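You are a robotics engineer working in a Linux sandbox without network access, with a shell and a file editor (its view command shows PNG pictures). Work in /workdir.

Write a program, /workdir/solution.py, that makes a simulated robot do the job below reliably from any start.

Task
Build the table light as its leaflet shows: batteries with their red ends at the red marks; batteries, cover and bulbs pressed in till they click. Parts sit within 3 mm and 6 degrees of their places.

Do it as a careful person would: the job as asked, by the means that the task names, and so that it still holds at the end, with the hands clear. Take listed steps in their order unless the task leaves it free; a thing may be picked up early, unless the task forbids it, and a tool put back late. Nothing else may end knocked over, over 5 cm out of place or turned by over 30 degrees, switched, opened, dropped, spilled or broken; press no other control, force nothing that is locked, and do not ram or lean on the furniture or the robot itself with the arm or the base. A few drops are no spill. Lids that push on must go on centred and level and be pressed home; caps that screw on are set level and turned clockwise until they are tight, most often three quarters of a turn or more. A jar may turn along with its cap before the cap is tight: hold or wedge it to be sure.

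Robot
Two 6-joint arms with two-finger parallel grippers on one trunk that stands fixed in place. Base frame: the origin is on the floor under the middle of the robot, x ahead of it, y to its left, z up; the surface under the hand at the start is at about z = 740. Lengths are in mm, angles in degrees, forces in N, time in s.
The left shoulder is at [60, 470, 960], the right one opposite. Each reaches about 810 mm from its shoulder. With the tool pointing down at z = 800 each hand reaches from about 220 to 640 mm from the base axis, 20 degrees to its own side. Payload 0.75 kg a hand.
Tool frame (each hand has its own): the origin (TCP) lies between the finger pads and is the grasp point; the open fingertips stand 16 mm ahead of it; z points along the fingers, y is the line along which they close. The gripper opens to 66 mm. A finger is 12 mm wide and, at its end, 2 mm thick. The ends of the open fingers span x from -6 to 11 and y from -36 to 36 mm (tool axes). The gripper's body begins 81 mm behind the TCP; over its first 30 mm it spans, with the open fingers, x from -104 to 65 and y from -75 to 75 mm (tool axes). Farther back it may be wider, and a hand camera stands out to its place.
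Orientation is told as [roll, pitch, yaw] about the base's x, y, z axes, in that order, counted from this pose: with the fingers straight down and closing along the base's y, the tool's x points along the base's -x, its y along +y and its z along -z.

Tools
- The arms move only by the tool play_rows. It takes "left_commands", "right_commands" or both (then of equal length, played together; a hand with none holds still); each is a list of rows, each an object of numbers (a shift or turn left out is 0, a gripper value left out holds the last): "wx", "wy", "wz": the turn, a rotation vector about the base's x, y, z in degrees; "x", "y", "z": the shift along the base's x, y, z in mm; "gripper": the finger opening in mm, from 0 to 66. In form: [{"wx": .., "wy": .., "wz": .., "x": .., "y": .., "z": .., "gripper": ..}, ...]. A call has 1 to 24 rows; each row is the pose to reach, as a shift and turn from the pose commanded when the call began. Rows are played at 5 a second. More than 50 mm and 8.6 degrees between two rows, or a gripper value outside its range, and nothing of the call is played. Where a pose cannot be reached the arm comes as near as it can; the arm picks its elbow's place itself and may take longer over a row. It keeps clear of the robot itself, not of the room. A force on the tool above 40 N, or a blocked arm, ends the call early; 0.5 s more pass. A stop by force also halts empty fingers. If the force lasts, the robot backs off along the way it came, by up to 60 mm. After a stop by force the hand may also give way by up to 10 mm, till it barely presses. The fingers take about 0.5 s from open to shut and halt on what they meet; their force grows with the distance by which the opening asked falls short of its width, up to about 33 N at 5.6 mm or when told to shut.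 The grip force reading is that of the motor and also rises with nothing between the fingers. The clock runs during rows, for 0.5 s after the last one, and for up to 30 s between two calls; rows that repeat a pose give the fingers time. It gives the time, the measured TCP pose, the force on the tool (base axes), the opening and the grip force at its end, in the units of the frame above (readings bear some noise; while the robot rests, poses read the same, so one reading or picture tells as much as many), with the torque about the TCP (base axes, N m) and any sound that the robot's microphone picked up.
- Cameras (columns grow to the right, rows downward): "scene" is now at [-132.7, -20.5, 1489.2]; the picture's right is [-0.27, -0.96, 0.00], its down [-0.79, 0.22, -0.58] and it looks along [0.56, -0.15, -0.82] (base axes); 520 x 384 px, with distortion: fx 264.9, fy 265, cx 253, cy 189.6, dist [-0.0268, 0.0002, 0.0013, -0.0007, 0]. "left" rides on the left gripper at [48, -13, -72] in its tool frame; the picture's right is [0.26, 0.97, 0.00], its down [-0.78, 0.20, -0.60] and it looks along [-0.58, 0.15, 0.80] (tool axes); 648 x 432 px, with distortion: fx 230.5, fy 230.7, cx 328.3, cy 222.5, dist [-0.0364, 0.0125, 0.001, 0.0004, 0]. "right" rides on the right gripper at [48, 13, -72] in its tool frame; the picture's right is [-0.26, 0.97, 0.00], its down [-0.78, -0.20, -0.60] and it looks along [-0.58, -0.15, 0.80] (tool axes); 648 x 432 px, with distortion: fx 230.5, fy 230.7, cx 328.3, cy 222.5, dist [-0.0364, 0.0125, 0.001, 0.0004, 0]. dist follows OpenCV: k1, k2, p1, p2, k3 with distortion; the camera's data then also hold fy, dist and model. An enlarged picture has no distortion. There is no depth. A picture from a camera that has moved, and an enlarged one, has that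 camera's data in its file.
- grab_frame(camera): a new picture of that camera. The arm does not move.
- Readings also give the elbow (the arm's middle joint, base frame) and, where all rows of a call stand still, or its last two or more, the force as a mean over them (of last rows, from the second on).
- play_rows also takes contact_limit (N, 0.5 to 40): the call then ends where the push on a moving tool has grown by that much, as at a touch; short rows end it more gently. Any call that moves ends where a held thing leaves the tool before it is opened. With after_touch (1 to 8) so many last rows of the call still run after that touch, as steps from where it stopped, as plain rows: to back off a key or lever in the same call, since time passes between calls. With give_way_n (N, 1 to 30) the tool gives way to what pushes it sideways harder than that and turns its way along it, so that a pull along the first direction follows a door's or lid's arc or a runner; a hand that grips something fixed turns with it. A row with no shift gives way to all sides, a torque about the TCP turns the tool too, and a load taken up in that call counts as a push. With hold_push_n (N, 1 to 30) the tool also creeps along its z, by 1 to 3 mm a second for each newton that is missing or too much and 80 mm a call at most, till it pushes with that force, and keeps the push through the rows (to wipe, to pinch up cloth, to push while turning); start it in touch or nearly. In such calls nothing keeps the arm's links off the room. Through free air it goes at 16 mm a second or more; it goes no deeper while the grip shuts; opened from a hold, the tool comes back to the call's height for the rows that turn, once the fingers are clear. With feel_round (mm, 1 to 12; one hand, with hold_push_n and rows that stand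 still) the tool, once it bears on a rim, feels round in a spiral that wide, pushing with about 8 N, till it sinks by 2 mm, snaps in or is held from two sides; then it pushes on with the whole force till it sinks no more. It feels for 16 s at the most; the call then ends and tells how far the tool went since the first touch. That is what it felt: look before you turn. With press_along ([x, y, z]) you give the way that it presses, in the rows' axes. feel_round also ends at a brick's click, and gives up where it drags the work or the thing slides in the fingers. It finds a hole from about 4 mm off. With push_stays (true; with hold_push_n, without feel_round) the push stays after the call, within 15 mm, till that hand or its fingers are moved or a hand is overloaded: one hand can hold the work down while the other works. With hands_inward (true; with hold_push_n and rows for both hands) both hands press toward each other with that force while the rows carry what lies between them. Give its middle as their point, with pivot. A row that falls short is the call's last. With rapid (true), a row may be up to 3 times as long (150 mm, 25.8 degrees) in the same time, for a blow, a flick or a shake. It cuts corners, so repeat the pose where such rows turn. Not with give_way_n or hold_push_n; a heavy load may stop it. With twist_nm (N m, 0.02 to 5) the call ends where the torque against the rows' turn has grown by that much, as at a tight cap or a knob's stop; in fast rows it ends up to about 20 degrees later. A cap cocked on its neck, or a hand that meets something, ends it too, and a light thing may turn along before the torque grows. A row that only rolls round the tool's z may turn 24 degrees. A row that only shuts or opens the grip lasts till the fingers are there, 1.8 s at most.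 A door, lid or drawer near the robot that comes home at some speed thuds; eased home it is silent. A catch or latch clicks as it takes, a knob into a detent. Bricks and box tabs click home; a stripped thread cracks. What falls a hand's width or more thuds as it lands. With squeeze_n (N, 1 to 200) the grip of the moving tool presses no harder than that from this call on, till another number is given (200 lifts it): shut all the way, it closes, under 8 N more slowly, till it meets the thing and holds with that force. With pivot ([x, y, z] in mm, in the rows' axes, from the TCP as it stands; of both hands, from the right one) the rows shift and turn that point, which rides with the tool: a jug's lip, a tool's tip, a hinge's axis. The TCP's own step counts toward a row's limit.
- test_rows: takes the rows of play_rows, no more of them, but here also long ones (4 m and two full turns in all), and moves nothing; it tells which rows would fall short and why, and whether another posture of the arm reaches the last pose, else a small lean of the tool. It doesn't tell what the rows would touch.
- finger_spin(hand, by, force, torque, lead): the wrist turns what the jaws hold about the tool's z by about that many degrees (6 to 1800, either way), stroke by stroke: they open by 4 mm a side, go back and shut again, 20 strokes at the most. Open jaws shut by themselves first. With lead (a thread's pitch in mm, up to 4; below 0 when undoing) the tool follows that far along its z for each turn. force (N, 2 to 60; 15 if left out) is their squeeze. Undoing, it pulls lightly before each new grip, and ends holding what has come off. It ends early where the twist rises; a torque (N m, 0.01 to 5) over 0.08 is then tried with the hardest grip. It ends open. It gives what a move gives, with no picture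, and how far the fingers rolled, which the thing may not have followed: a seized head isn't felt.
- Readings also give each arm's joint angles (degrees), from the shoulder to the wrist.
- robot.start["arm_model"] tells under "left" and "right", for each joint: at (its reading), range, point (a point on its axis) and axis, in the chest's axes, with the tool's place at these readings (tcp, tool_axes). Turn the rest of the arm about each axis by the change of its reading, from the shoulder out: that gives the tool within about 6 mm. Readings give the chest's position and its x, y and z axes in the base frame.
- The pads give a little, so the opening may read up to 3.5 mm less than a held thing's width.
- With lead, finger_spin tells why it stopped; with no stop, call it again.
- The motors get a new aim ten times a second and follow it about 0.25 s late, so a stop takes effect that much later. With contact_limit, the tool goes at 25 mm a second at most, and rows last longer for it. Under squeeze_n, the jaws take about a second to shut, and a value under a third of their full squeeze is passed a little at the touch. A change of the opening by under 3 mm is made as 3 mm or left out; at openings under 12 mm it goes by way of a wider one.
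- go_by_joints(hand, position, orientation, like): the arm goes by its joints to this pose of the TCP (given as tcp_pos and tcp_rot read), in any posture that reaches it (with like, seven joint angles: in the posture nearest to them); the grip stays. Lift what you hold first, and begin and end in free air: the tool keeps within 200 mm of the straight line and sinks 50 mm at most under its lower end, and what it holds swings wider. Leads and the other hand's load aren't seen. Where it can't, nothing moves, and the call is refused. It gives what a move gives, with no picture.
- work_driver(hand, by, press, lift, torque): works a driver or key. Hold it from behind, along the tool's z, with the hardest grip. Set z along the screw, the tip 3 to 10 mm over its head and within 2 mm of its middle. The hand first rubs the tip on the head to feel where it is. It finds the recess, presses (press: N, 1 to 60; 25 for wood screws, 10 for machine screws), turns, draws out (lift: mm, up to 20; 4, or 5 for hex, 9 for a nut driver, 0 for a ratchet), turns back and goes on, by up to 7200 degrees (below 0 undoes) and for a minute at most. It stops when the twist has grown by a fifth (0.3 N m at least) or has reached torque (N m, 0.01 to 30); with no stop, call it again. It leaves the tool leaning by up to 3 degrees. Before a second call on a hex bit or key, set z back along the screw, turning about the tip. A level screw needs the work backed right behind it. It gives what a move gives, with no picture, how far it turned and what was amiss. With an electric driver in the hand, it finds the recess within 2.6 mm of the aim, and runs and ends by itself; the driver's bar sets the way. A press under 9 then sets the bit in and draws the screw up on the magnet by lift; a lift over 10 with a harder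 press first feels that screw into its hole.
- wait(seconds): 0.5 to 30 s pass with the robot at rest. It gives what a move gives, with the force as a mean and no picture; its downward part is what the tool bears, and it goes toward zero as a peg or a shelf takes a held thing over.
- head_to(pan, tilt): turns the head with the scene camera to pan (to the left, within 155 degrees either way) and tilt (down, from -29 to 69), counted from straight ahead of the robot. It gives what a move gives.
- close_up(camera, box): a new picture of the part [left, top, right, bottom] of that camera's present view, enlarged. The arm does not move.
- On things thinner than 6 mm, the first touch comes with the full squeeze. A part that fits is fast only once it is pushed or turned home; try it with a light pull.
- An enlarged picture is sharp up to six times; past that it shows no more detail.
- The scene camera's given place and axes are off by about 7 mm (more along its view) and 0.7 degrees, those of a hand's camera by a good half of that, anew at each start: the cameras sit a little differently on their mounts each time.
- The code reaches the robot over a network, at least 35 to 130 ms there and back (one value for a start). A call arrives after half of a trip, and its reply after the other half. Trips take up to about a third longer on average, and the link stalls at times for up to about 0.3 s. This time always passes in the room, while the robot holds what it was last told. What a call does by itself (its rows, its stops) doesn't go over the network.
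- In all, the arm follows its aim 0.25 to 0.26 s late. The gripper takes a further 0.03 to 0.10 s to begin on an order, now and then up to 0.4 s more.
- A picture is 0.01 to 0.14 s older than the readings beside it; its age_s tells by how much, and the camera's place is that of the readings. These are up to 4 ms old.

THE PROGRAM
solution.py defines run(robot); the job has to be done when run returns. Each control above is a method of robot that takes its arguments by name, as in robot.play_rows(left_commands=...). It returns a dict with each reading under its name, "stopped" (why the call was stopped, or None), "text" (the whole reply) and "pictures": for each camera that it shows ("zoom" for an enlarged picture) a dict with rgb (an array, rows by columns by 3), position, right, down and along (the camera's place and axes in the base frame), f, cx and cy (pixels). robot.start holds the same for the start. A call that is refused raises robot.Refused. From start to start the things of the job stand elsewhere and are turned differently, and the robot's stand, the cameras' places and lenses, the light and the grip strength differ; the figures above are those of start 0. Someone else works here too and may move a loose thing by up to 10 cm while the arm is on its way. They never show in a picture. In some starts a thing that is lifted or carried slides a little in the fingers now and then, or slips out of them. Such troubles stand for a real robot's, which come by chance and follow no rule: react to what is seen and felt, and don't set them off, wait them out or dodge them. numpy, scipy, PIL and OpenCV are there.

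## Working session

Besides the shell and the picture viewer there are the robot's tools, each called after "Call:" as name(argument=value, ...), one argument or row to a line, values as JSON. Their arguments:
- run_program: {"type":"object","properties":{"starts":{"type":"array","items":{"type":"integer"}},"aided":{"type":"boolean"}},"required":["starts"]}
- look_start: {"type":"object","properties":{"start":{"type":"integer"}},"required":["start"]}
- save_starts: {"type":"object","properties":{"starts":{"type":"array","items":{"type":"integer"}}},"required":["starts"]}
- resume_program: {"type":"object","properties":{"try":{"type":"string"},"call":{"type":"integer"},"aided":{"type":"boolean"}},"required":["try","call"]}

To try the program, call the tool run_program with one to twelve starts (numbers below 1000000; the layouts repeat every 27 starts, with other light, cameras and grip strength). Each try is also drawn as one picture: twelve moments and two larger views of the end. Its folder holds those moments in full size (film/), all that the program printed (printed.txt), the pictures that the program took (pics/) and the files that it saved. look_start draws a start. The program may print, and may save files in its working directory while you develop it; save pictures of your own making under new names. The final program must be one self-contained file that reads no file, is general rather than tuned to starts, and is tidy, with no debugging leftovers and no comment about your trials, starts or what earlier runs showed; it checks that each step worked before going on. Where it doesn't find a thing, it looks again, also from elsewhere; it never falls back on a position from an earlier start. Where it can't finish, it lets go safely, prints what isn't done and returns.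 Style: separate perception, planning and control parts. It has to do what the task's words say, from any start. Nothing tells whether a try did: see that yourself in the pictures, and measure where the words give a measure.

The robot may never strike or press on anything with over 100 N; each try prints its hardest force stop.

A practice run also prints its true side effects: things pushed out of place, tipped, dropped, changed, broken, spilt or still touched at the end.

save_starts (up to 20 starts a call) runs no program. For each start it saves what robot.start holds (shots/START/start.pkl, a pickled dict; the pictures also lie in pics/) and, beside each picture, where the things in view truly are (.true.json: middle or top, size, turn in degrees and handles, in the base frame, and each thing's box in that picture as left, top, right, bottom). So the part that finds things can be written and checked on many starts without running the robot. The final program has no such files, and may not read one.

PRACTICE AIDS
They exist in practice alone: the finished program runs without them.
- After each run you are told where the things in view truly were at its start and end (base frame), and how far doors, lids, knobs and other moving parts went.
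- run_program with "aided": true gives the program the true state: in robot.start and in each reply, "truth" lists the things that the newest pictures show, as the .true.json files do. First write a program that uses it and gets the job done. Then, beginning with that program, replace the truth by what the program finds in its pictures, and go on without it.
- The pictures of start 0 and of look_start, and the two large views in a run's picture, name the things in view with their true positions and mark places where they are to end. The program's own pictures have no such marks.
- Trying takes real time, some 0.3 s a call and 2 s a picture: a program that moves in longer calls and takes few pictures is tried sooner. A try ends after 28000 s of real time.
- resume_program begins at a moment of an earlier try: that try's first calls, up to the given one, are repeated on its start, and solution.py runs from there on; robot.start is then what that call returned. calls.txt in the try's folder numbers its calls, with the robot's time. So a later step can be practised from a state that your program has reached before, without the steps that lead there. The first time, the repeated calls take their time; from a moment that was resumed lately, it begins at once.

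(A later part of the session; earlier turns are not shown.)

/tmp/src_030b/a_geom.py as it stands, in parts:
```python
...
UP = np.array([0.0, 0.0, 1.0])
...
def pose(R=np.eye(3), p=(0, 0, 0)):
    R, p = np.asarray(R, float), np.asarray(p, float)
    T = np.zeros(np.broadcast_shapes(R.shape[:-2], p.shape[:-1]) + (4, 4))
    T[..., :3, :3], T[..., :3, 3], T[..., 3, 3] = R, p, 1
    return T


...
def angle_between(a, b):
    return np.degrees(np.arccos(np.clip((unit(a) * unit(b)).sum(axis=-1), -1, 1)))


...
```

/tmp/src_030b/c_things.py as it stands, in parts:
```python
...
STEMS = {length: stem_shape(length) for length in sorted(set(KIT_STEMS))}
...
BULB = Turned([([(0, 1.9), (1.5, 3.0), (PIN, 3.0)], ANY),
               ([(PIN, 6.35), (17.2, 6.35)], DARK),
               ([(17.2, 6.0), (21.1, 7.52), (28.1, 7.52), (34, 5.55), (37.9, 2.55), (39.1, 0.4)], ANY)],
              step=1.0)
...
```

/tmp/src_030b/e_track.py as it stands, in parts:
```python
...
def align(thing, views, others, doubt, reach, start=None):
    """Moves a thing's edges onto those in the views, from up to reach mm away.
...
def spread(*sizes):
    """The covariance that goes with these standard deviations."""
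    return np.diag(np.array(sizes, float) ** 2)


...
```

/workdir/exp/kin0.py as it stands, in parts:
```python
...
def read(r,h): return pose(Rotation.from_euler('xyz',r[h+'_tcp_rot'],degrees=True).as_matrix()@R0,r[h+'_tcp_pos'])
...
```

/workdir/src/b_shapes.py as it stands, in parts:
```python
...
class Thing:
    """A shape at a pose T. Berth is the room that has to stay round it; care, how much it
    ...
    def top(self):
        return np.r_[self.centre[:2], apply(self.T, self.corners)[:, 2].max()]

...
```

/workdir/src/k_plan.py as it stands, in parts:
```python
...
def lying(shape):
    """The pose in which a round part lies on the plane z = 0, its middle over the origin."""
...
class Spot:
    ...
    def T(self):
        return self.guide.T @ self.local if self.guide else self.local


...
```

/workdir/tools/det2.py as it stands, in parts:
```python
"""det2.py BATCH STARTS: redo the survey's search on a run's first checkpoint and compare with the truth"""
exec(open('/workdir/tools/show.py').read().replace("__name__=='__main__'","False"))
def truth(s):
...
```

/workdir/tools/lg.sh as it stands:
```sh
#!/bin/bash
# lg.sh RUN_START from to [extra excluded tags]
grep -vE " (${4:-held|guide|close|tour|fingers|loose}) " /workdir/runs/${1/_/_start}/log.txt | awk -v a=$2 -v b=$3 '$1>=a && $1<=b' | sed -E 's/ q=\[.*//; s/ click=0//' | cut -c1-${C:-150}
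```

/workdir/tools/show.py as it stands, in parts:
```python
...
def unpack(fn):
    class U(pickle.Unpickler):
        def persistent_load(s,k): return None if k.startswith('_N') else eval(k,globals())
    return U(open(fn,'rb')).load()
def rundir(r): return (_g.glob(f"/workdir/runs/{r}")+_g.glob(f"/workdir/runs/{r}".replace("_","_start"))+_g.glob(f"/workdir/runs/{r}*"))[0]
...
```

```bash
cd /workdir && cat src/e_track.py | sed -n 60,242p; cat tools/show.py; C=170 tools/lg.sh 030_40 255 330 'held|guide|tour|fingers|close'
```

```text
def hidden(points, eye, things, swell=0.4):
    """Whether any of the things stands between each point and the eye."""
    out = np.zeros(len(points), bool)
    if len(points):
        way = unit(points - eye)
        for thing in things:
            back = inv(thing.T)
            to_it = thing.centre - eye
            near = np.linalg.norm(np.cross(way, to_it), axis=1) < thing.reach + 1
            if near.any():
                local, local_eye = apply(back, points[near]), apply(back, eye)
                for solid in thing.shape.solids:
                    out[near] |= solid.hides(local, local_eye, swell)
    return out


def edges_from(eye, shape, T, others):
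    """The edge samples of a shape at pose T that the others do not hide from the eye."""
    rows = shape.edges(apply(inv(T), eye))
    rows[:, :9] = (rows[:, :9].reshape(-1, 3) @ T[:3, :3].T).reshape(-1, 9)
    rows[:, :3] += T[:3, 3]
    return rows[~hidden(rows[:, :3], eye, others, -0.2)]


def visible_edges(view, shape, T, others=()):
    rows = edges_from(view.eye, shape, T, others)
    return rows[view.shows(rows[:, :3])] if len(rows) else rows


class Joined:
    """The shape of things that move as one, in the frame of the first."""

    def __init__(self, things):
        self.things = [Thing(thing.name, thing.shape, inv(things[0].T) @ thing.T) for thing in things]
        self.solids = things[0].shape.solids

    def edges(self, eye):
        return np.vstack([edges_from(eye, thing.shape, thing.T, [other for other in self.things if other is not thing])
                          [::1 if thing is self.things[0] else 3] for thing in self.things])


def edge_pixels(view, rows):
    """Each sample's pixel, and its normal in the picture, pointing into the thing."""
    pixels = view.project(rows[:, :3])
    along = unit(view.project(rows[:, :3] + 0.1 * rows[:, 3:6]) - pixels)
    normal = np.c_[-along[:, 1], along[:, 0]]
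    out = view.project(rows[:, :3] + 0.1 * rows[:, 6:9]) - pixels
    return pixels, normal * np.where((normal * out).sum(axis=1, keepdims=True) > 0, -1, 1)


def edge_strength(change, tints):
    """How well changes of log colour (samples x places x 3) agree with the samples' tints."""
    grey = change.mean(axis=-1, keepdims=True)
    size = np.sqrt(0.5 * grey[..., 0] ** 2 + 2.0 * ((change - grey) ** 2).sum(axis=-1))
    signed = np.einsum("nkc,nc->nk", change, tints.astype(np.float32))
    return np.where(tints.any(axis=1)[:, None], signed, size)


def sample(image, pixels):
    pixels = pixels.astype(np.float32)
    return cv2.remap(image, pixels[..., 0], pixels[..., 1], cv2.INTER_LINEAR,
                     borderMode=cv2.BORDER_REPLICATE)


def find_edges(view, rows, span):
    """Seeks each sample's edge within span pixels along its normal.
    Gives the pixels, the normals, the offsets found and their weights (0 for none)."""
    stride = 1 if span <= 7 else 2 if span <= 16 else 4
    span /= stride
    pixels, normal = edge_pixels(view, rows)
    steps = np.arange(-int(span) - 3, int(span) + 4, dtype=np.float32)
    line = pixels[:, None] + stride * steps[None, :, None] * normal[:, None]
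    aside = 1.2 * stride * np.c_[-normal[:, 1], normal[:, 0]][:, None]
    colour = sum(sample(view.blurred(stride), line + k * aside) for k in (-1, 0, 1)) / 3
    change = colour[:, 2:] - colour[:, :-2]
    level = cv2.blur(colour, (5, 1), borderType=cv2.BORDER_REPLICATE)[:, 1:-1] + BLACK_LEVEL
    strength = np.maximum(edge_strength(change / level, rows[:, 9:]), 0.0)
    here = strength[:, 2:-2]
    peak = (here >= strength[:, 1:-3]) & (here > strength[:, 3:-1]) & (here > 0.04)
    merit = peak * here / (here + 0.15)
    best = (merit * np.exp(-0.5 * (steps[3:-3] / (0.9 * span)) ** 2)).argmax(axis=1)
    each, around = np.arange(len(rows)), np.arange(-2, 3)
    near = change[each[:, None], best[:, None] + 2 + around]
    mass = np.maximum(np.einsum("nkc,nc->nk", near, near[:, 2]), 0.0) ** 3 + 1e-6
    offset = steps[3:-3][best] + mass @ around / mass.sum(axis=1)
    return pixels, normal, stride * offset, merit[each, best]


def edge_terms(view, rows, span, centre):
    """How each sample's offset depends on a twist about centre, the offsets, and their weights.
    The edges are sought within span mm, and offsets are told as shares of that."""
    span = max(2.0, span * view.scale(centre))
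    pixels, normal, offset, merit = find_edges(view, rows, span)
    slope = np.c_[normal, -((pixels - view.centre) * normal).sum(axis=1) / view.f]
    slope = slope @ view.T[:3, :3].T * view.scale(rows[:, :3])[:, None] / span
    return np.c_[slope, np.radians(np.cross(rows[:, :3] - centre, slope))], offset / span, merit


class Fit:
    """The outcome of an alignment: the pose T, the information on its twist about centre,
    and what share of how many edge samples were found where they belong."""

    def __init__(self, T, centre, info, share, count):
        self.T, self.centre, self.info, self.share, self.count = T, centre, info, share, count


def align(thing, views, others, doubt, reach, start=None):
    """Moves a thing's edges onto those in the views, from up to reach mm away.
    Doubt is the covariance of its twist about its centre; start is a better first guess."""
    centre, prior = thing.centre, np.linalg.inv(doubt)
    twist = np.zeros(6) if start is None else twist_between(thing.T, start, centre)
    finest = max(0.6, 2.0 / max(view.scale(centre) for view in views))
    rounds = 1 + int(np.ceil(np.log(max(reach / finest, 1.0)) / 0.5))
    info, share, count = np.zeros((6, 6)), 0.0, 0
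    for span in [*np.geomspace(max(reach, finest), finest, rounds), finest]:
        T = twist_pose(twist, centre) @ thing.T
        seen = [(view, visible_edges(view, thing.shape, T, others)) for view in views]
        terms = [edge_terms(view, rows, span, centre + twist[:3]) for view, rows in seen if len(rows)]
        if not terms:
            return Fit(thing.T, centre, np.zeros((6, 6)), 0.0, 0)
        J, offset, merit = (np.concatenate(part) for part in zip(*terms))
        step = np.zeros(6)
        for width in (1.0, 0.6, 0.4, 0.35):
            weight = 2.5 * merit / (1 + ((offset - J @ step) / width) ** 2) ** 2
            info = J.T @ (weight[:, None] * J)
            step = np.linalg.solve(info + prior, J.T @ (weight * offset) - prior @ twist)
        twist = np.r_[twist[:3] + step[:3], rotvec(rot(step[3:]) @ rot(twist[3:]))]
        count = len(offset)
        share = float(np.mean((merit > 0) & (np.abs(offset - J @ step) < 0.65)))
    return Fit(twist_pose(twist, centre) @ thing.T, centre + twist[:3], info, share, count)


def spread(*sizes):
    """The covariance that goes with these standard deviations."""
    return np.diag(np.array(sizes, float) ** 2)


def slide(view, rows, radius, blur, most=150):
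    """Tries the edge samples at all shifts within radius pixels, on the picture blurred by so
    many pixels. Gives the best score (about 0 to 1) and its shift."""
    if len(rows) < 12:
        return 0.0, np.zeros(2)
    rows = rows[::1 + len(rows) // most]
    pixels, normal = edge_pixels(view, rows)
    lo = np.clip(pixels.min(axis=0) - radius - 4 * blur, 0, view.size - 8).astype(int)
    hi = np.clip(pixels.max(axis=0) + radius + 4 * blur, lo + 8, view.size).astype(int)
    shrink = max(1, int(blur / 1.5))
    part = cv2.resize(view.blurred()[lo[1]:hi[1], lo[0]:hi[0]], None, fx=1 / shrink, fy=1 / shrink,
                      interpolation=cv2.INTER_AREA)
    part = cv2.GaussianBlur(np.log(part + BLACK_LEVEL), (0, 0), 0.85 * blur / shrink)
    k = int(np.ceil(radius / blur))
    shifts = np.mgrid[-k:k + 1, -k:k + 1].reshape(2, -1).T * blur
    shifts = shifts[np.linalg.norm(shifts, axis=1) <= radius + 0.5 * blur]
    places = (pixels[:, None] + shifts - lo + 0.5) / shrink - 0.5
    dx, dy = (sample(cv2.Sobel(part, cv2.CV_32F, *order, scale=0.375 * blur / shrink), places)
              for order in ((1, 0), (0, 1)))
    nx, ny = normal.astype(np.float32).T[:, :, None, None]
    across = edge_strength(dx * nx + dy * ny, rows[:, 9:])
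    along = np.abs(edge_strength(dy * nx - dx * ny, rows[:, 9:]))
    strength = np.maximum(across - along, 0.0)
    score = (strength / (strength + 0.12)).mean(axis=0)
    return float(score.max()), shifts[score.argmax()]


def slide_pose(view, thing, T, others, radius, blur):
    """The score and the pose of a thing that is slid across the line of sight by up to radius mm."""
    centre = apply(T, thing.middle)
    scale = view.scale(centre)
    rows = visible_edges(view, thing.shape, T, others)
    score, shift = slide(view, rows, radius * scale, max(1.0, blur * scale))
    swing = np.cross(unit(centre - view.eye), unit(view.ray(view.project(centre) + shift)))
    return score, twist_pose(np.r_[0, 0, 0, np.degrees(swing)], view.eye) @ T


def track(thing, views, others, doubt):
    """Finds a thing near where it is believed to be; the first view gives the rough place."""
    sight = unit(thing.centre - views[0].eye)
    across = np.eye(3) - np.outer(sight, sight)
    radius = 2.5 * np.sqrt(np.linalg.eigvalsh(across @ doubt[:3, :3] @ across)[-1])
    swing = np.radians(2 * np.sqrt(np.linalg.eigvalsh(doubt[3:, 3:])[-1])) * thing.reach
    blur = max(radius / 12, 0.8)
    start = slide_pose(views[0], thing, thing.T, others, radius, blur)[1] if radius > 3 else None
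    return align(thing, views, others, doubt, max(3.0, 2 * blur, min(swing / 2, 9.0)), start)
"""show.py RUN n1 n2 ...: overlays of noted views -> v/a.png"""
exec(open('/workdir/tools/lib.py').read())
def unpack(fn):
    class U(pickle.Unpickler):
        def persistent_load(s,k): return None if k.startswith('_N') else eval(k,globals())
    return U(open(fn,'rb')).load()
def rundir(r): return (_g.glob(f"/workdir/runs/{r}")+_g.glob(f"/workdir/runs/{r}".replace("_","_start"))+_g.glob(f"/workdir/runs/{r}*"))[0]
def noted(r,n): return unpack(_g.glob(f'{rundir(r)}/dbg/{int(n):04d}_*.pkl')[0])
if __name__=='__main__':
    ims=[]; r=sys.argv[1]; W=int(os.environ.get('W',500))
    for n in sys.argv[2:]:
        if '_' in n: r=n; continue
        D=noted(r,n); v=D['view']; v.rgb=np.clip((v.rgb/255.)**.75*265,0,255).astype(np.uint8)
        im=draw(v,[] if os.environ.get('RAW') else [visible_edges(v,t.shape,t.T,[o for o in D['others'] if o.name!=t.name or t.name=='stem' and np.linalg.norm(o.centre-t.centre)>15]) for t in D['things']],W/v.size[0]); cv2.putText(im,n,(3,14),0,.5,(0,0,255),1); ims.append(im)
    sheet(ims,min(len(ims),max(1,1500//W)))
def stream(fn):
    with open(fn,'rb') as f:
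        while True:
            try: yield pickle.load(f)
            except EOFError: return
255 c241 357s loose share=0.77 n=141 like=0.91
256 c241 357s stayed off=[0.7 -1.4 -1.4 -0.2 0.0 0.0]
257 c241 357s MOVE part=stem at=[470 441 770] arm=left cost=0.79 to=[566 -37 752] seat=True
260 c243 366s loose share=0.26 n=175 like=0.15
263 c245 367s loose share=0.16 n=169 like=0.25
264 c245 367s TROUBLE why=stem: not found where it was
265 c245 367s travel goal=[4.0 15.0 99 0.0 67 -139] room=-29.88 n=2
269 c247 370s search missing={} doubtful=bulb[293. 405.]0.50 stem[397. 164.]0.46
270 c247 370s MOVE part=stem at=[445 373 788] arm=left cost=0.20 to=[417 -57 752] seat=True
273 c249 377s loose share=0.18 n=174 like=0.19
276 c251 379s loose share=0.15 n=186 like=0.14
277 c251 379s TROUBLE why=stem: not found where it was
281 c253 382s search missing={} doubtful=bulb[293. 405.]0.50 stem[397. 164.]0.46
282 c253 382s MOVE part=stem at=[397 164 757] arm=left cost=1.31 to=[516 -43 752] seat=True
285 c255 388s loose share=0.21 n=206 like=0.22
288 c257 390s loose share=0.20 n=213 like=0.21
289 c257 390s TROUBLE why=stem: not found where it was
290 c257 390s travel goal=[60 24 80 -22 84 -55] room=-34.32 n=1
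294 c259 392s search missing={} doubtful=bulb[293. 405.]0.50
295 c259 392s MOVE part=stem at=[392 124 758] arm=left cost=2.29 to=[566 -37 752] seat=True
298 c261 399s loose share=0.75 n=163 like=0.30
299 c261 399s inspect d=[-1.3 1.2 0.3 1.1 0.1 0.3] over=0.15 grip=[0.0 55 0.0] w=39.00 open=51.00 cost=2.37
305 c267 407s grip miss=[1.3 -1.0 0.5 0.5 0.9 0.2] width=37.60 f=[1.4 0.3 2.8] ff=32.90
319 c276 419s lined miss=[-0.0 -0.2 21 0.8 0.2 -0.1] f=[-1.7 2.0 -0.8]
321 c278 422s enter N=3.00 miss=[0.3 -1.8 18.4 -0.5 -0.6 -0.1] f=[-0.1 1.1 7.8]
322 c279 423s enter N=7.00 miss=[0.3 -1.9 18.5 -0.3 -0.5 0.2] f=[-4.3 4.5 13.1]
323 c280 427s enter N=5.00 miss=[-0.1 -1.4 18.2 -0.5 -0.5 -0.2] f=[-3.1 3.6 11.3]
327 c282 428s seated off=[0.1 -1.6 18.4 -1.0 -0.7 -0.0] home=False f=[-1.8 2.1 0.6] slid=0.00
```

```bash
cd /workdir && cat > /tmp/rival.py <<'EOF'
exec(open('/workdir/tools/show.py').read().replace("__name__=='__main__'","False"))
import time
for r in sys.argv[1:]:
    for fn in sorted(_g.glob(rundir(r)+'/dbg/*_loose.pkl')):
        D=unpack(fn); p=D['things'][0]
        if p.name!='stem' or D['d']['share']<.4: continue
        v=D['view']; out=[]; t0=time.time()
        for L,shape in STEMS.items():
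            th=Thing('stem',shape,p.T@pose(p=(p.shape.length-L)*UP))
            f=align(th,[v],D['others'],spread(1,1,1,2,2,2),1.5)
            out.append(f"{'*' if shape is p.shape else ' '}{L:.0f}: {f.share:.2f} {f.count:3d} {f.count*(2*f.share-1):4.0f}")
        print(r,os.path.basename(fn)[:4],f'tilt {angle_between(p.T[:3,2],UP):3.0f} z {p.top[2]:.0f}',' |'.join(out),f"like {D['d']['like']:.2f}")
EOF
python3 /tmp/rival.py 030_40 030_44 030_31 030_23 030_27 030_45
```

```text
030_40 0224 tilt   0 z 799 *60: 0.89 163  127 | 80: 0.72 183   79 | 100: 0.64 203   57 like 0.68
030_40 0255 tilt   1 z 813 *60: 0.76 143   73 | 80: 0.74 141   69 | 100: 0.74 141   69 like 0.91
030_40 0298 tilt  85 z 779 *60: 0.75 163   81 | 80: 0.79 183  107 | 100: 0.70 207   81 like 0.30
030_40 0424 tilt  71 z 776 *60: 0.79 160   92 | 80: 0.77 158   84 | 100: 0.75 157   79 like 0.80
030_40 0459 tilt   0 z 812 *60: 0.88 143  109 | 80: 0.90 137  109 | 100: 0.90 137  109 like 0.73
030_40 0464 tilt   0 z 827  60: 0.89 159  125 |*80: 0.87 177  131 | 100: 0.84 171  115 like 0.65
030_40 0500 tilt   1 z 833  60: 0.81 159   97 |*80: 0.77 159   85 | 100: 0.78 154   86 like 0.78
030_40 0505 tilt   0 z 848  60: 0.79 165   95 | 80: 0.79 187  107 |*100: 0.85 181  127 like 0.63
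030_40 0541 tilt   0 z 852  60: 0.74 163   77 | 80: 0.79 183  107 |*100: 0.76 185   97 like 0.78
030_44 0166 tilt   0 z 807 *60: 0.86 155  113 | 80: 0.82 149   95 | 100: 0.80 149   89 like 0.81
030_44 0222 tilt   0 z 813 *60: 0.83 141   93 | 80: 0.82 141   89 | 100: 0.79 141   83 like 0.93
030_44 0227 tilt   0 z 808 *60: 0.87 165  123 | 80: 0.77 155   83 | 100: 0.77 155   83 like 0.61
030_44 0265 tilt   0 z 813 *60: 0.82 141   89 | 80: 0.83 137   91 | 100: 0.83 137   91 like 0.91
030_44 0270 tilt   0 z 827  60: 0.77 163   89 |*80: 0.81 183  113 | 100: 0.72 175   77 like 0.72
030_44 0304 tilt   1 z 833  60: 0.80 161   95 |*80: 0.80 161   97 | 100: 0.81 155   97 like 0.59
030_44 0309 tilt   0 z 820  60: 0.68 159   57 |*80: 0.71 177   75 | 100: 0.58 191   31 like 0.56
030_44 0342 tilt   1 z 833  60: 0.72 157   69 |*80: 0.70 161   65 | 100: 0.72 155   67 like 0.38
030_44 0347 tilt   0 z 848  60: 0.85 157  109 | 80: 0.85 175  123 |*100: 0.89 195  151 like 0.26
030_44 0544 tilt   0 z 850  60: 0.79 163   95 | 80: 0.77 181   97 |*100: 0.77 185  101 like 0.30
030_44 0549 tilt   0 z 849  60: 0.78 163   91 | 80: 0.83 183  121 |*100: 0.88 185  141 like 0.79
030_44 0582 tilt   1 z 851  60: 0.72 159   69 | 80: 0.73 179   83 |*100: 0.72 177   77 like 0.43
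030_31 0167 tilt   1 z 809 *60: 0.81 151   93 | 80: 0.81 151   93 | 100: 0.80 151   91 like 0.30
030_31 0201 tilt   0 z 812 *60: 0.71 141   59 | 80: 0.70 141   57 | 100: 0.69 141   53 like 0.81
030_31 0206 tilt   0 z 799 *60: 0.76 161   83 | 80: 0.60 181   37 | 100: 0.58 205   33 like 0.75
030_31 0241 tilt   1 z 812 *60: 0.89 146  114 | 80: 0.88 146  112 | 100: 0.88 146  112 like 0.43
030_31 0246 tilt   0 z 827  60: 0.75 159   79 |*80: 0.77 177   95 | 100: 0.69 173   65 like 0.54
030_31 0277 tilt   1 z 832  60: 0.85 157  111 |*80: 0.79 159   91 | 100: 0.82 153   97 like 0.56
030_31 0282 tilt   0 z 819  60: 0.69 155   59 |*80: 0.70 175   69 | 100: 0.56 195   25 like 0.32
030_31 0319 tilt   1 z 832  60: 0.71 159   67 |*80: 0.71 159   67 | 100: 0.71 153   65 like 0.61
030_31 0324 tilt   0 z 847  60: 0.78 161   89 | 80: 0.79 181  105 |*100: 0.85 201  141 like 0.58
030_31 0417 tilt   0 z 852  60: 0.72 159   71 | 80: 0.75 175   89 |*100: 0.75 175   89 like 0.65
030_23 0203 tilt   0 z 808 *60: 0.88 161  121 | 80: 0.78 153   85 | 100: 0.76 153   79 like 1.05
030_23 0235 tilt   1 z 811 *60: 0.76 149   77 | 80: 0.72 149   67 | 100: 0.74 149   73 like 0.32
030_23 0240 tilt   0 z 829  60: 0.81 159   97 |*80: 0.80 161   97 | 100: 0.79 155   91 like 0.80
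030_23 0272 tilt   1 z 831  60: 0.83 159  105 |*80: 0.86 152  110 | 100: 0.86 152  108 like 0.65
030_23 0277 tilt   0 z 828  60: 0.77 169   91 |*80: 0.81 189  117 | 100: 0.72 181   81 like 0.92
030_23 0313 tilt   1 z 831  60: 0.75 163   81 |*80: 0.75 159   81 | 100: 0.75 159   79 like 0.91
030_23 0318 tilt   0 z 848  60: 0.75 165   83 | 80: 0.76 181   95 |*100: 0.78 203  115 like 0.26
030_23 0374 tilt   0 z 851  60: 0.74 157   75 | 80: 0.75 177   87 |*100: 0.69 175   67 like 0.38
030_23 0379 tilt  71 z 779 *60: 0.90 136  110 | 80: 0.85 131   93 | 100: 0.87 131   97 like 0.59
030_23 0400 tilt  71 z 805 *60: 0.96 179  165 | 80: 0.71 198   84 | 100: 0.75 189   93 like 0.96
030_23 0438 tilt   0 z 808 *60: 0.92 137  115 | 80: 0.92 137  115 | 100: 0.93 137  117 like 0.90
030_23 0443 tilt   1 z 807 *60: 0.97 133  125 | 80: 0.97 133  125 | 100: 0.97 133  125 like 0.78
030_23 0495 tilt   0 z 812 *60: 0.87 143  107 | 80: 0.88 137  105 | 100: 0.90 135  107 like 0.67
030_27 0280 tilt   0 z 807 *60: 0.72 160   72 | 80: 0.69 153   57 | 100: 0.69 153   57 like 0.71
030_27 0337 tilt   0 z 810 *60: 0.81 141   87 | 80: 0.80 141   85 | 100: 0.80 141   85 like 0.95
030_27 0342 tilt   0 z 800 *60: 0.91 179  145 | 80: 0.67 201   67 | 100: 0.63 205   55 like 0.48
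030_27 0377 tilt   0 z 812 *60: 0.87 143  107 | 80: 0.88 137  103 | 100: 0.88 137  103 like 0.54
030_27 0382 tilt   0 z 820  60: 0.76 163   85 |*80: 0.83 185  123 | 100: 0.65 205   63 like 1.04
030_27 0419 tilt   0 z 830  60: 0.77 163   89 |*80: 0.82 155   99 | 100: 0.79 155   89 like 0.78
030_27 0424 tilt   0 z 828  60: 0.78 175   97 |*80: 0.85 195  135 | 100: 0.80 183  111 like 0.60
030_27 0455 tilt   0 z 832  60: 0.82 161  103 |*80: 0.91 160  132 | 100: 0.91 155  127 like 0.68
030_27 0460 tilt   0 z 849  60: 0.75 171   85 | 80: 0.81 191  117 |*100: 0.89 213  165 like 0.76
030_27 0494 tilt   1 z 852  60: 0.69 163   63 | 80: 0.72 183   81 |*100: 0.72 184   82 like 0.72
030_45 0121 tilt   0 z 828  60: 0.80 159   95 |*80: 0.81 177  109 | 100: 0.72 173   75 like 0.54
030_45 0154 tilt   0 z 829  60: 0.81 159   99 |*80: 0.81 161   99 | 100: 0.79 155   91 like 0.69
030_45 0275 tilt   0 z 799 *60: 0.91 161  133 | 80: 0.71 179   75 | 100: 0.65 199   61 like 0.72
030_45 0306 tilt   0 z 810 *60: 0.87 141  105 | 80: 0.86 141  101 | 100: 0.86 141  101 like 0.64
030_45 0311 tilt  71 z 778 *60: 0.84 179  123 | 80: 0.75 168   84 | 100: 0.74 166   80 like 0.83
030_45 0348 tilt   0 z 810 *60: 0.87 135  101 | 80: 0.87 135  101 | 100: 0.87 135  101 like 0.96
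030_45 0353 tilt   0 z 829  60: 0.82 159  101 |*80: 0.84 161  109 | 100: 0.85 155  109 like 0.71
030_45 0388 tilt   0 z 831  60: 0.81 159   97 |*80: 0.78 153   85 | 100: 0.79 155   89 like 0.66
030_45 0393 tilt   0 z 819  60: 0.79 159   91 |*80: 0.79 177  103 | 100: 0.68 197   69 like 0.65
030_45 0426 tilt   1 z 830  60: 0.77 163   87 |*80: 0.74 155   73 | 100: 0.72 155   67 like 0.52
030_45 0431 tilt   0 z 847  60: 0.74 161   77 | 80: 0.73 181   85 |*100: 0.80 201  119 like 0.59
030_45 0487 tilt   1 z 850  60: 0.73 163   75 | 80: 0.73 183   85 |*100: 0.79 177  101 like 0.68
```

```bash
cd /workdir && cat > /tmp/t.py <<'EOF'
exec(open('/workdir/tools/show.py').read().replace("__name__=='__main__'","False"))
for L,s in STEMS.items(): print(L, angle_between(lying(s)[:3,2],UP))
print(angle_between(lying(BULB)[:3,2],UP))
EOF
python3 /tmp/t.py; cat tools/det2.py; cat tools/plansim.py; cat tools/ps.sh; ls /tmp/bench*.pkl | wc -l
```

```text
60.0 71.25
80.0 77.25
100.0 80.25000000000001
85.0
"""det2.py BATCH STARTS: redo the survey's search on a run's first checkpoint and compare with the truth"""
exec(open('/workdir/tools/show.py').read().replace("__name__=='__main__'","False"))
def truth(s):
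    T=[]
    for f in _g.glob(f'/workdir/shots/{s%27}/pics/*.true.json'):
        J=json.load(open(f)); J=J if isinstance(J,list) else J.get('things',J)
        for t in J:
            t=dict(t,centre=np.array(t.get('centre') or t.get('middle')))
            if not any(u['name']==t['name'] and np.linalg.norm(u['centre']-t['centre'])<8 for u in T): T.append(t)
    return T
def first(r):
    st=sorted(_g.glob(rundir(r)+'/dbg/state*'),key=lambda f:int(f.split('_')[-1][:-4])); return unpack(st[0])
if __name__=='__main__':
  for r in sys.argv[1:]:
    s=int(r.split('_')[1]); b=first(r); B=b.bench; old=list(B.parts); B.parts=[]; t0=time.time()
    b.scout._search(rounds=0); TT=truth(s); out=[]
    off=np.median([min((t['centre']-p.centre for t in TT),key=np.linalg.norm) for p in B.parts],axis=0)
    for p in B.parts:
        t=min(TT,key=lambda t:np.linalg.norm(t['centre']-p.centre-off)); e=np.linalg.norm(t['centre']-p.centre-off)
        o=min(np.linalg.norm(q.centre-p.centre) for q in old)
        if e>8 and ('batt' not in p.name) or p.credit<.5 or o>4: out.append(f"{p.name[:6]}{getattr(p.shape,'length',0):.0f}{p.centre.round()} cr{p.credit:.2f} e{e:.0f} old{o:.0f}")
    print(r,len(B.parts),B.missing(),f'{time.time()-t0:.0f}s off',off.round(),out,flush=True)
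"""kinematic walk through the whole job on saved benches"""
exec(open('/workdir/tools/lib.py').read())
ST=pickle.load(open('/workdir/shots/0/start.pkl','rb'))
class A:
    def __init__(s,h): s.hand,s.offsets,s.q,s.misses=h,np.zeros(6),READY,[]
    def view_from(s,T):
        L=ST['pictures'][s.hand]; m=inv(forward(s.hand,read_posture(ST,s.hand)))@said_pose(L); return View(L['rgb'],1.1*L['f'],(L['cx'],L['cy']),T@m,finger_blinds(m,66.))
    def tool_at(s,q): return forward(s.hand,q)
    def posture_for(s,T): return inverse(s.hand,T)
def bench(s):
    b=pickle.load(open(f'/tmp/bench{s}.pkl','rb'))
    for t in b.parts+[b.base,b.tray,b.mat,b.leaflet]: t.berth,t.care=CAUTION.get(t.name,(.6,.5)); t.refusals=Counter()
    for p in b.parts:
        c=apply(p.T,p.corners); g=(c[:,2]-b.floor(c)).min()
        if abs(g)<3.5: p.T=shifted(p.T,-g*UP)
    for p in b.parts: p.shape={'battery':BATTERY,'bulb':BULB,'cover':COVER}.get(p.name) or (STEMS[p.shape.length] if p.name=='stem' else SHADES[p.name.split()[0]])
    return b
def why(P,p,free):
    b=P.bench; g=grips_for(p); th=b.obstacles(but=p); o=f'\n      {p.name} {p.centre.round()} axis {p.T[:3,2].round(2)} '
    for a in P.arms:
        tools=levelled(p.shape,p.T)@spins(p.shape,10)@np.array([x.T for x in g])[:,None]; k=np.isfinite(pose_costs(a,tools,0.))
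        pt=np.isfinite(np.min([P.puts(a,p,P.spot_of(x)).costs for x in free if x.shape is p.shape],axis=0))
        if k.any():
            w=np.array([x.width+3 for x in g])[np.nonzero(k)[0]]
            room=np.min([arm_gaps(a,a.posture_for(shifted(tools[k],h*way_in(tools[k]))),w,th) for h in(0,11,25,45)],axis=0); i=room.min(axis=1).argmax()
            o+=f"{a.hand}: ik{k.sum()} {th[room[i].argmin()].name} {room[i].min():.1f} pick {np.flatnonzero(np.isfinite(P.picks(a,p).costs))}"
        o+=f" {a.hand[0]}put {pt.sum()}; "
    return o+f'rest {len(P.resting_spots(p))}\n   '
for s in map(int,sys.argv[1:] if __name__=='__main__' else ()):
    b=bench(s); steps=building_steps(list(SHADES),[60.,80.,100.,80.,60.]); b.seats=sum(steps,[]); P=Planner([A(h) for h in SIDE],b); t0=time.time()
    out=[f'{s}: {flat_place(b.base.T).round()} c{P.base_cost(b.base.T[None],b.seats)[0]:.0f}']
    for k in range(3):
        d=P.best_drag(2.5)
        if not d: break
        b.move_base(d[2][-1]); out.append(f'drag {d[0].hand[0]} {flat_place(b.base.T).round()} c{P.base_cost(b.base.T[None],b.seats)[0]:.0f}')
    for step in steps:
        for n in range(16):
            free=[x for x in step if not x.part and not(x.on and not x.on.part)]; parts=[p for p in b.loose if any(x.shape is p.shape for x in free)]
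            if not parts: break
            m=P.next_move(free) or P.next_move(free,2.5); tag=''
            if not m and n<len(step)+5: m=next((x for x in map(P.clearing_move,P.in_the_way(free)) if x),None); tag='CLEAR'
            if not m: out.append('!!'+''.join(why(P,p,free) for p in parts)); break
            if not m.spot.seat and not tag: tag='>'
            if tag or m.cost>3 or os.environ.get('ALL'): out.append(f'{tag}{m.part.name[:3]}{m.arm.hand[0].upper()}{m.cost:.1f}'+'e'*int(abs(m.grip.T[2,1])>.9)+'h'*(not m.spot.seat and m.spot.guide is not None))
            m.part.T=m.spot.T
            if m.spot.seat: m.spot.seat.part=m.part
    print(' '.join(out),f'{time.time()-t0:.0f}s',flush=True)
#!/bin/bash
# plansim on many starts, two at a time
cd /workdir; printf '%s\n' "$@" | timeout 570 xargs -P2 -I{} sh -c 'OMP_NUM_THREADS=1 python3 tools/plansim.py {} > /tmp/ps{}.txt 2>&1'; for s in "$@"; do cat /tmp/ps$s.txt | grep -v '^ *$'; done
13
```

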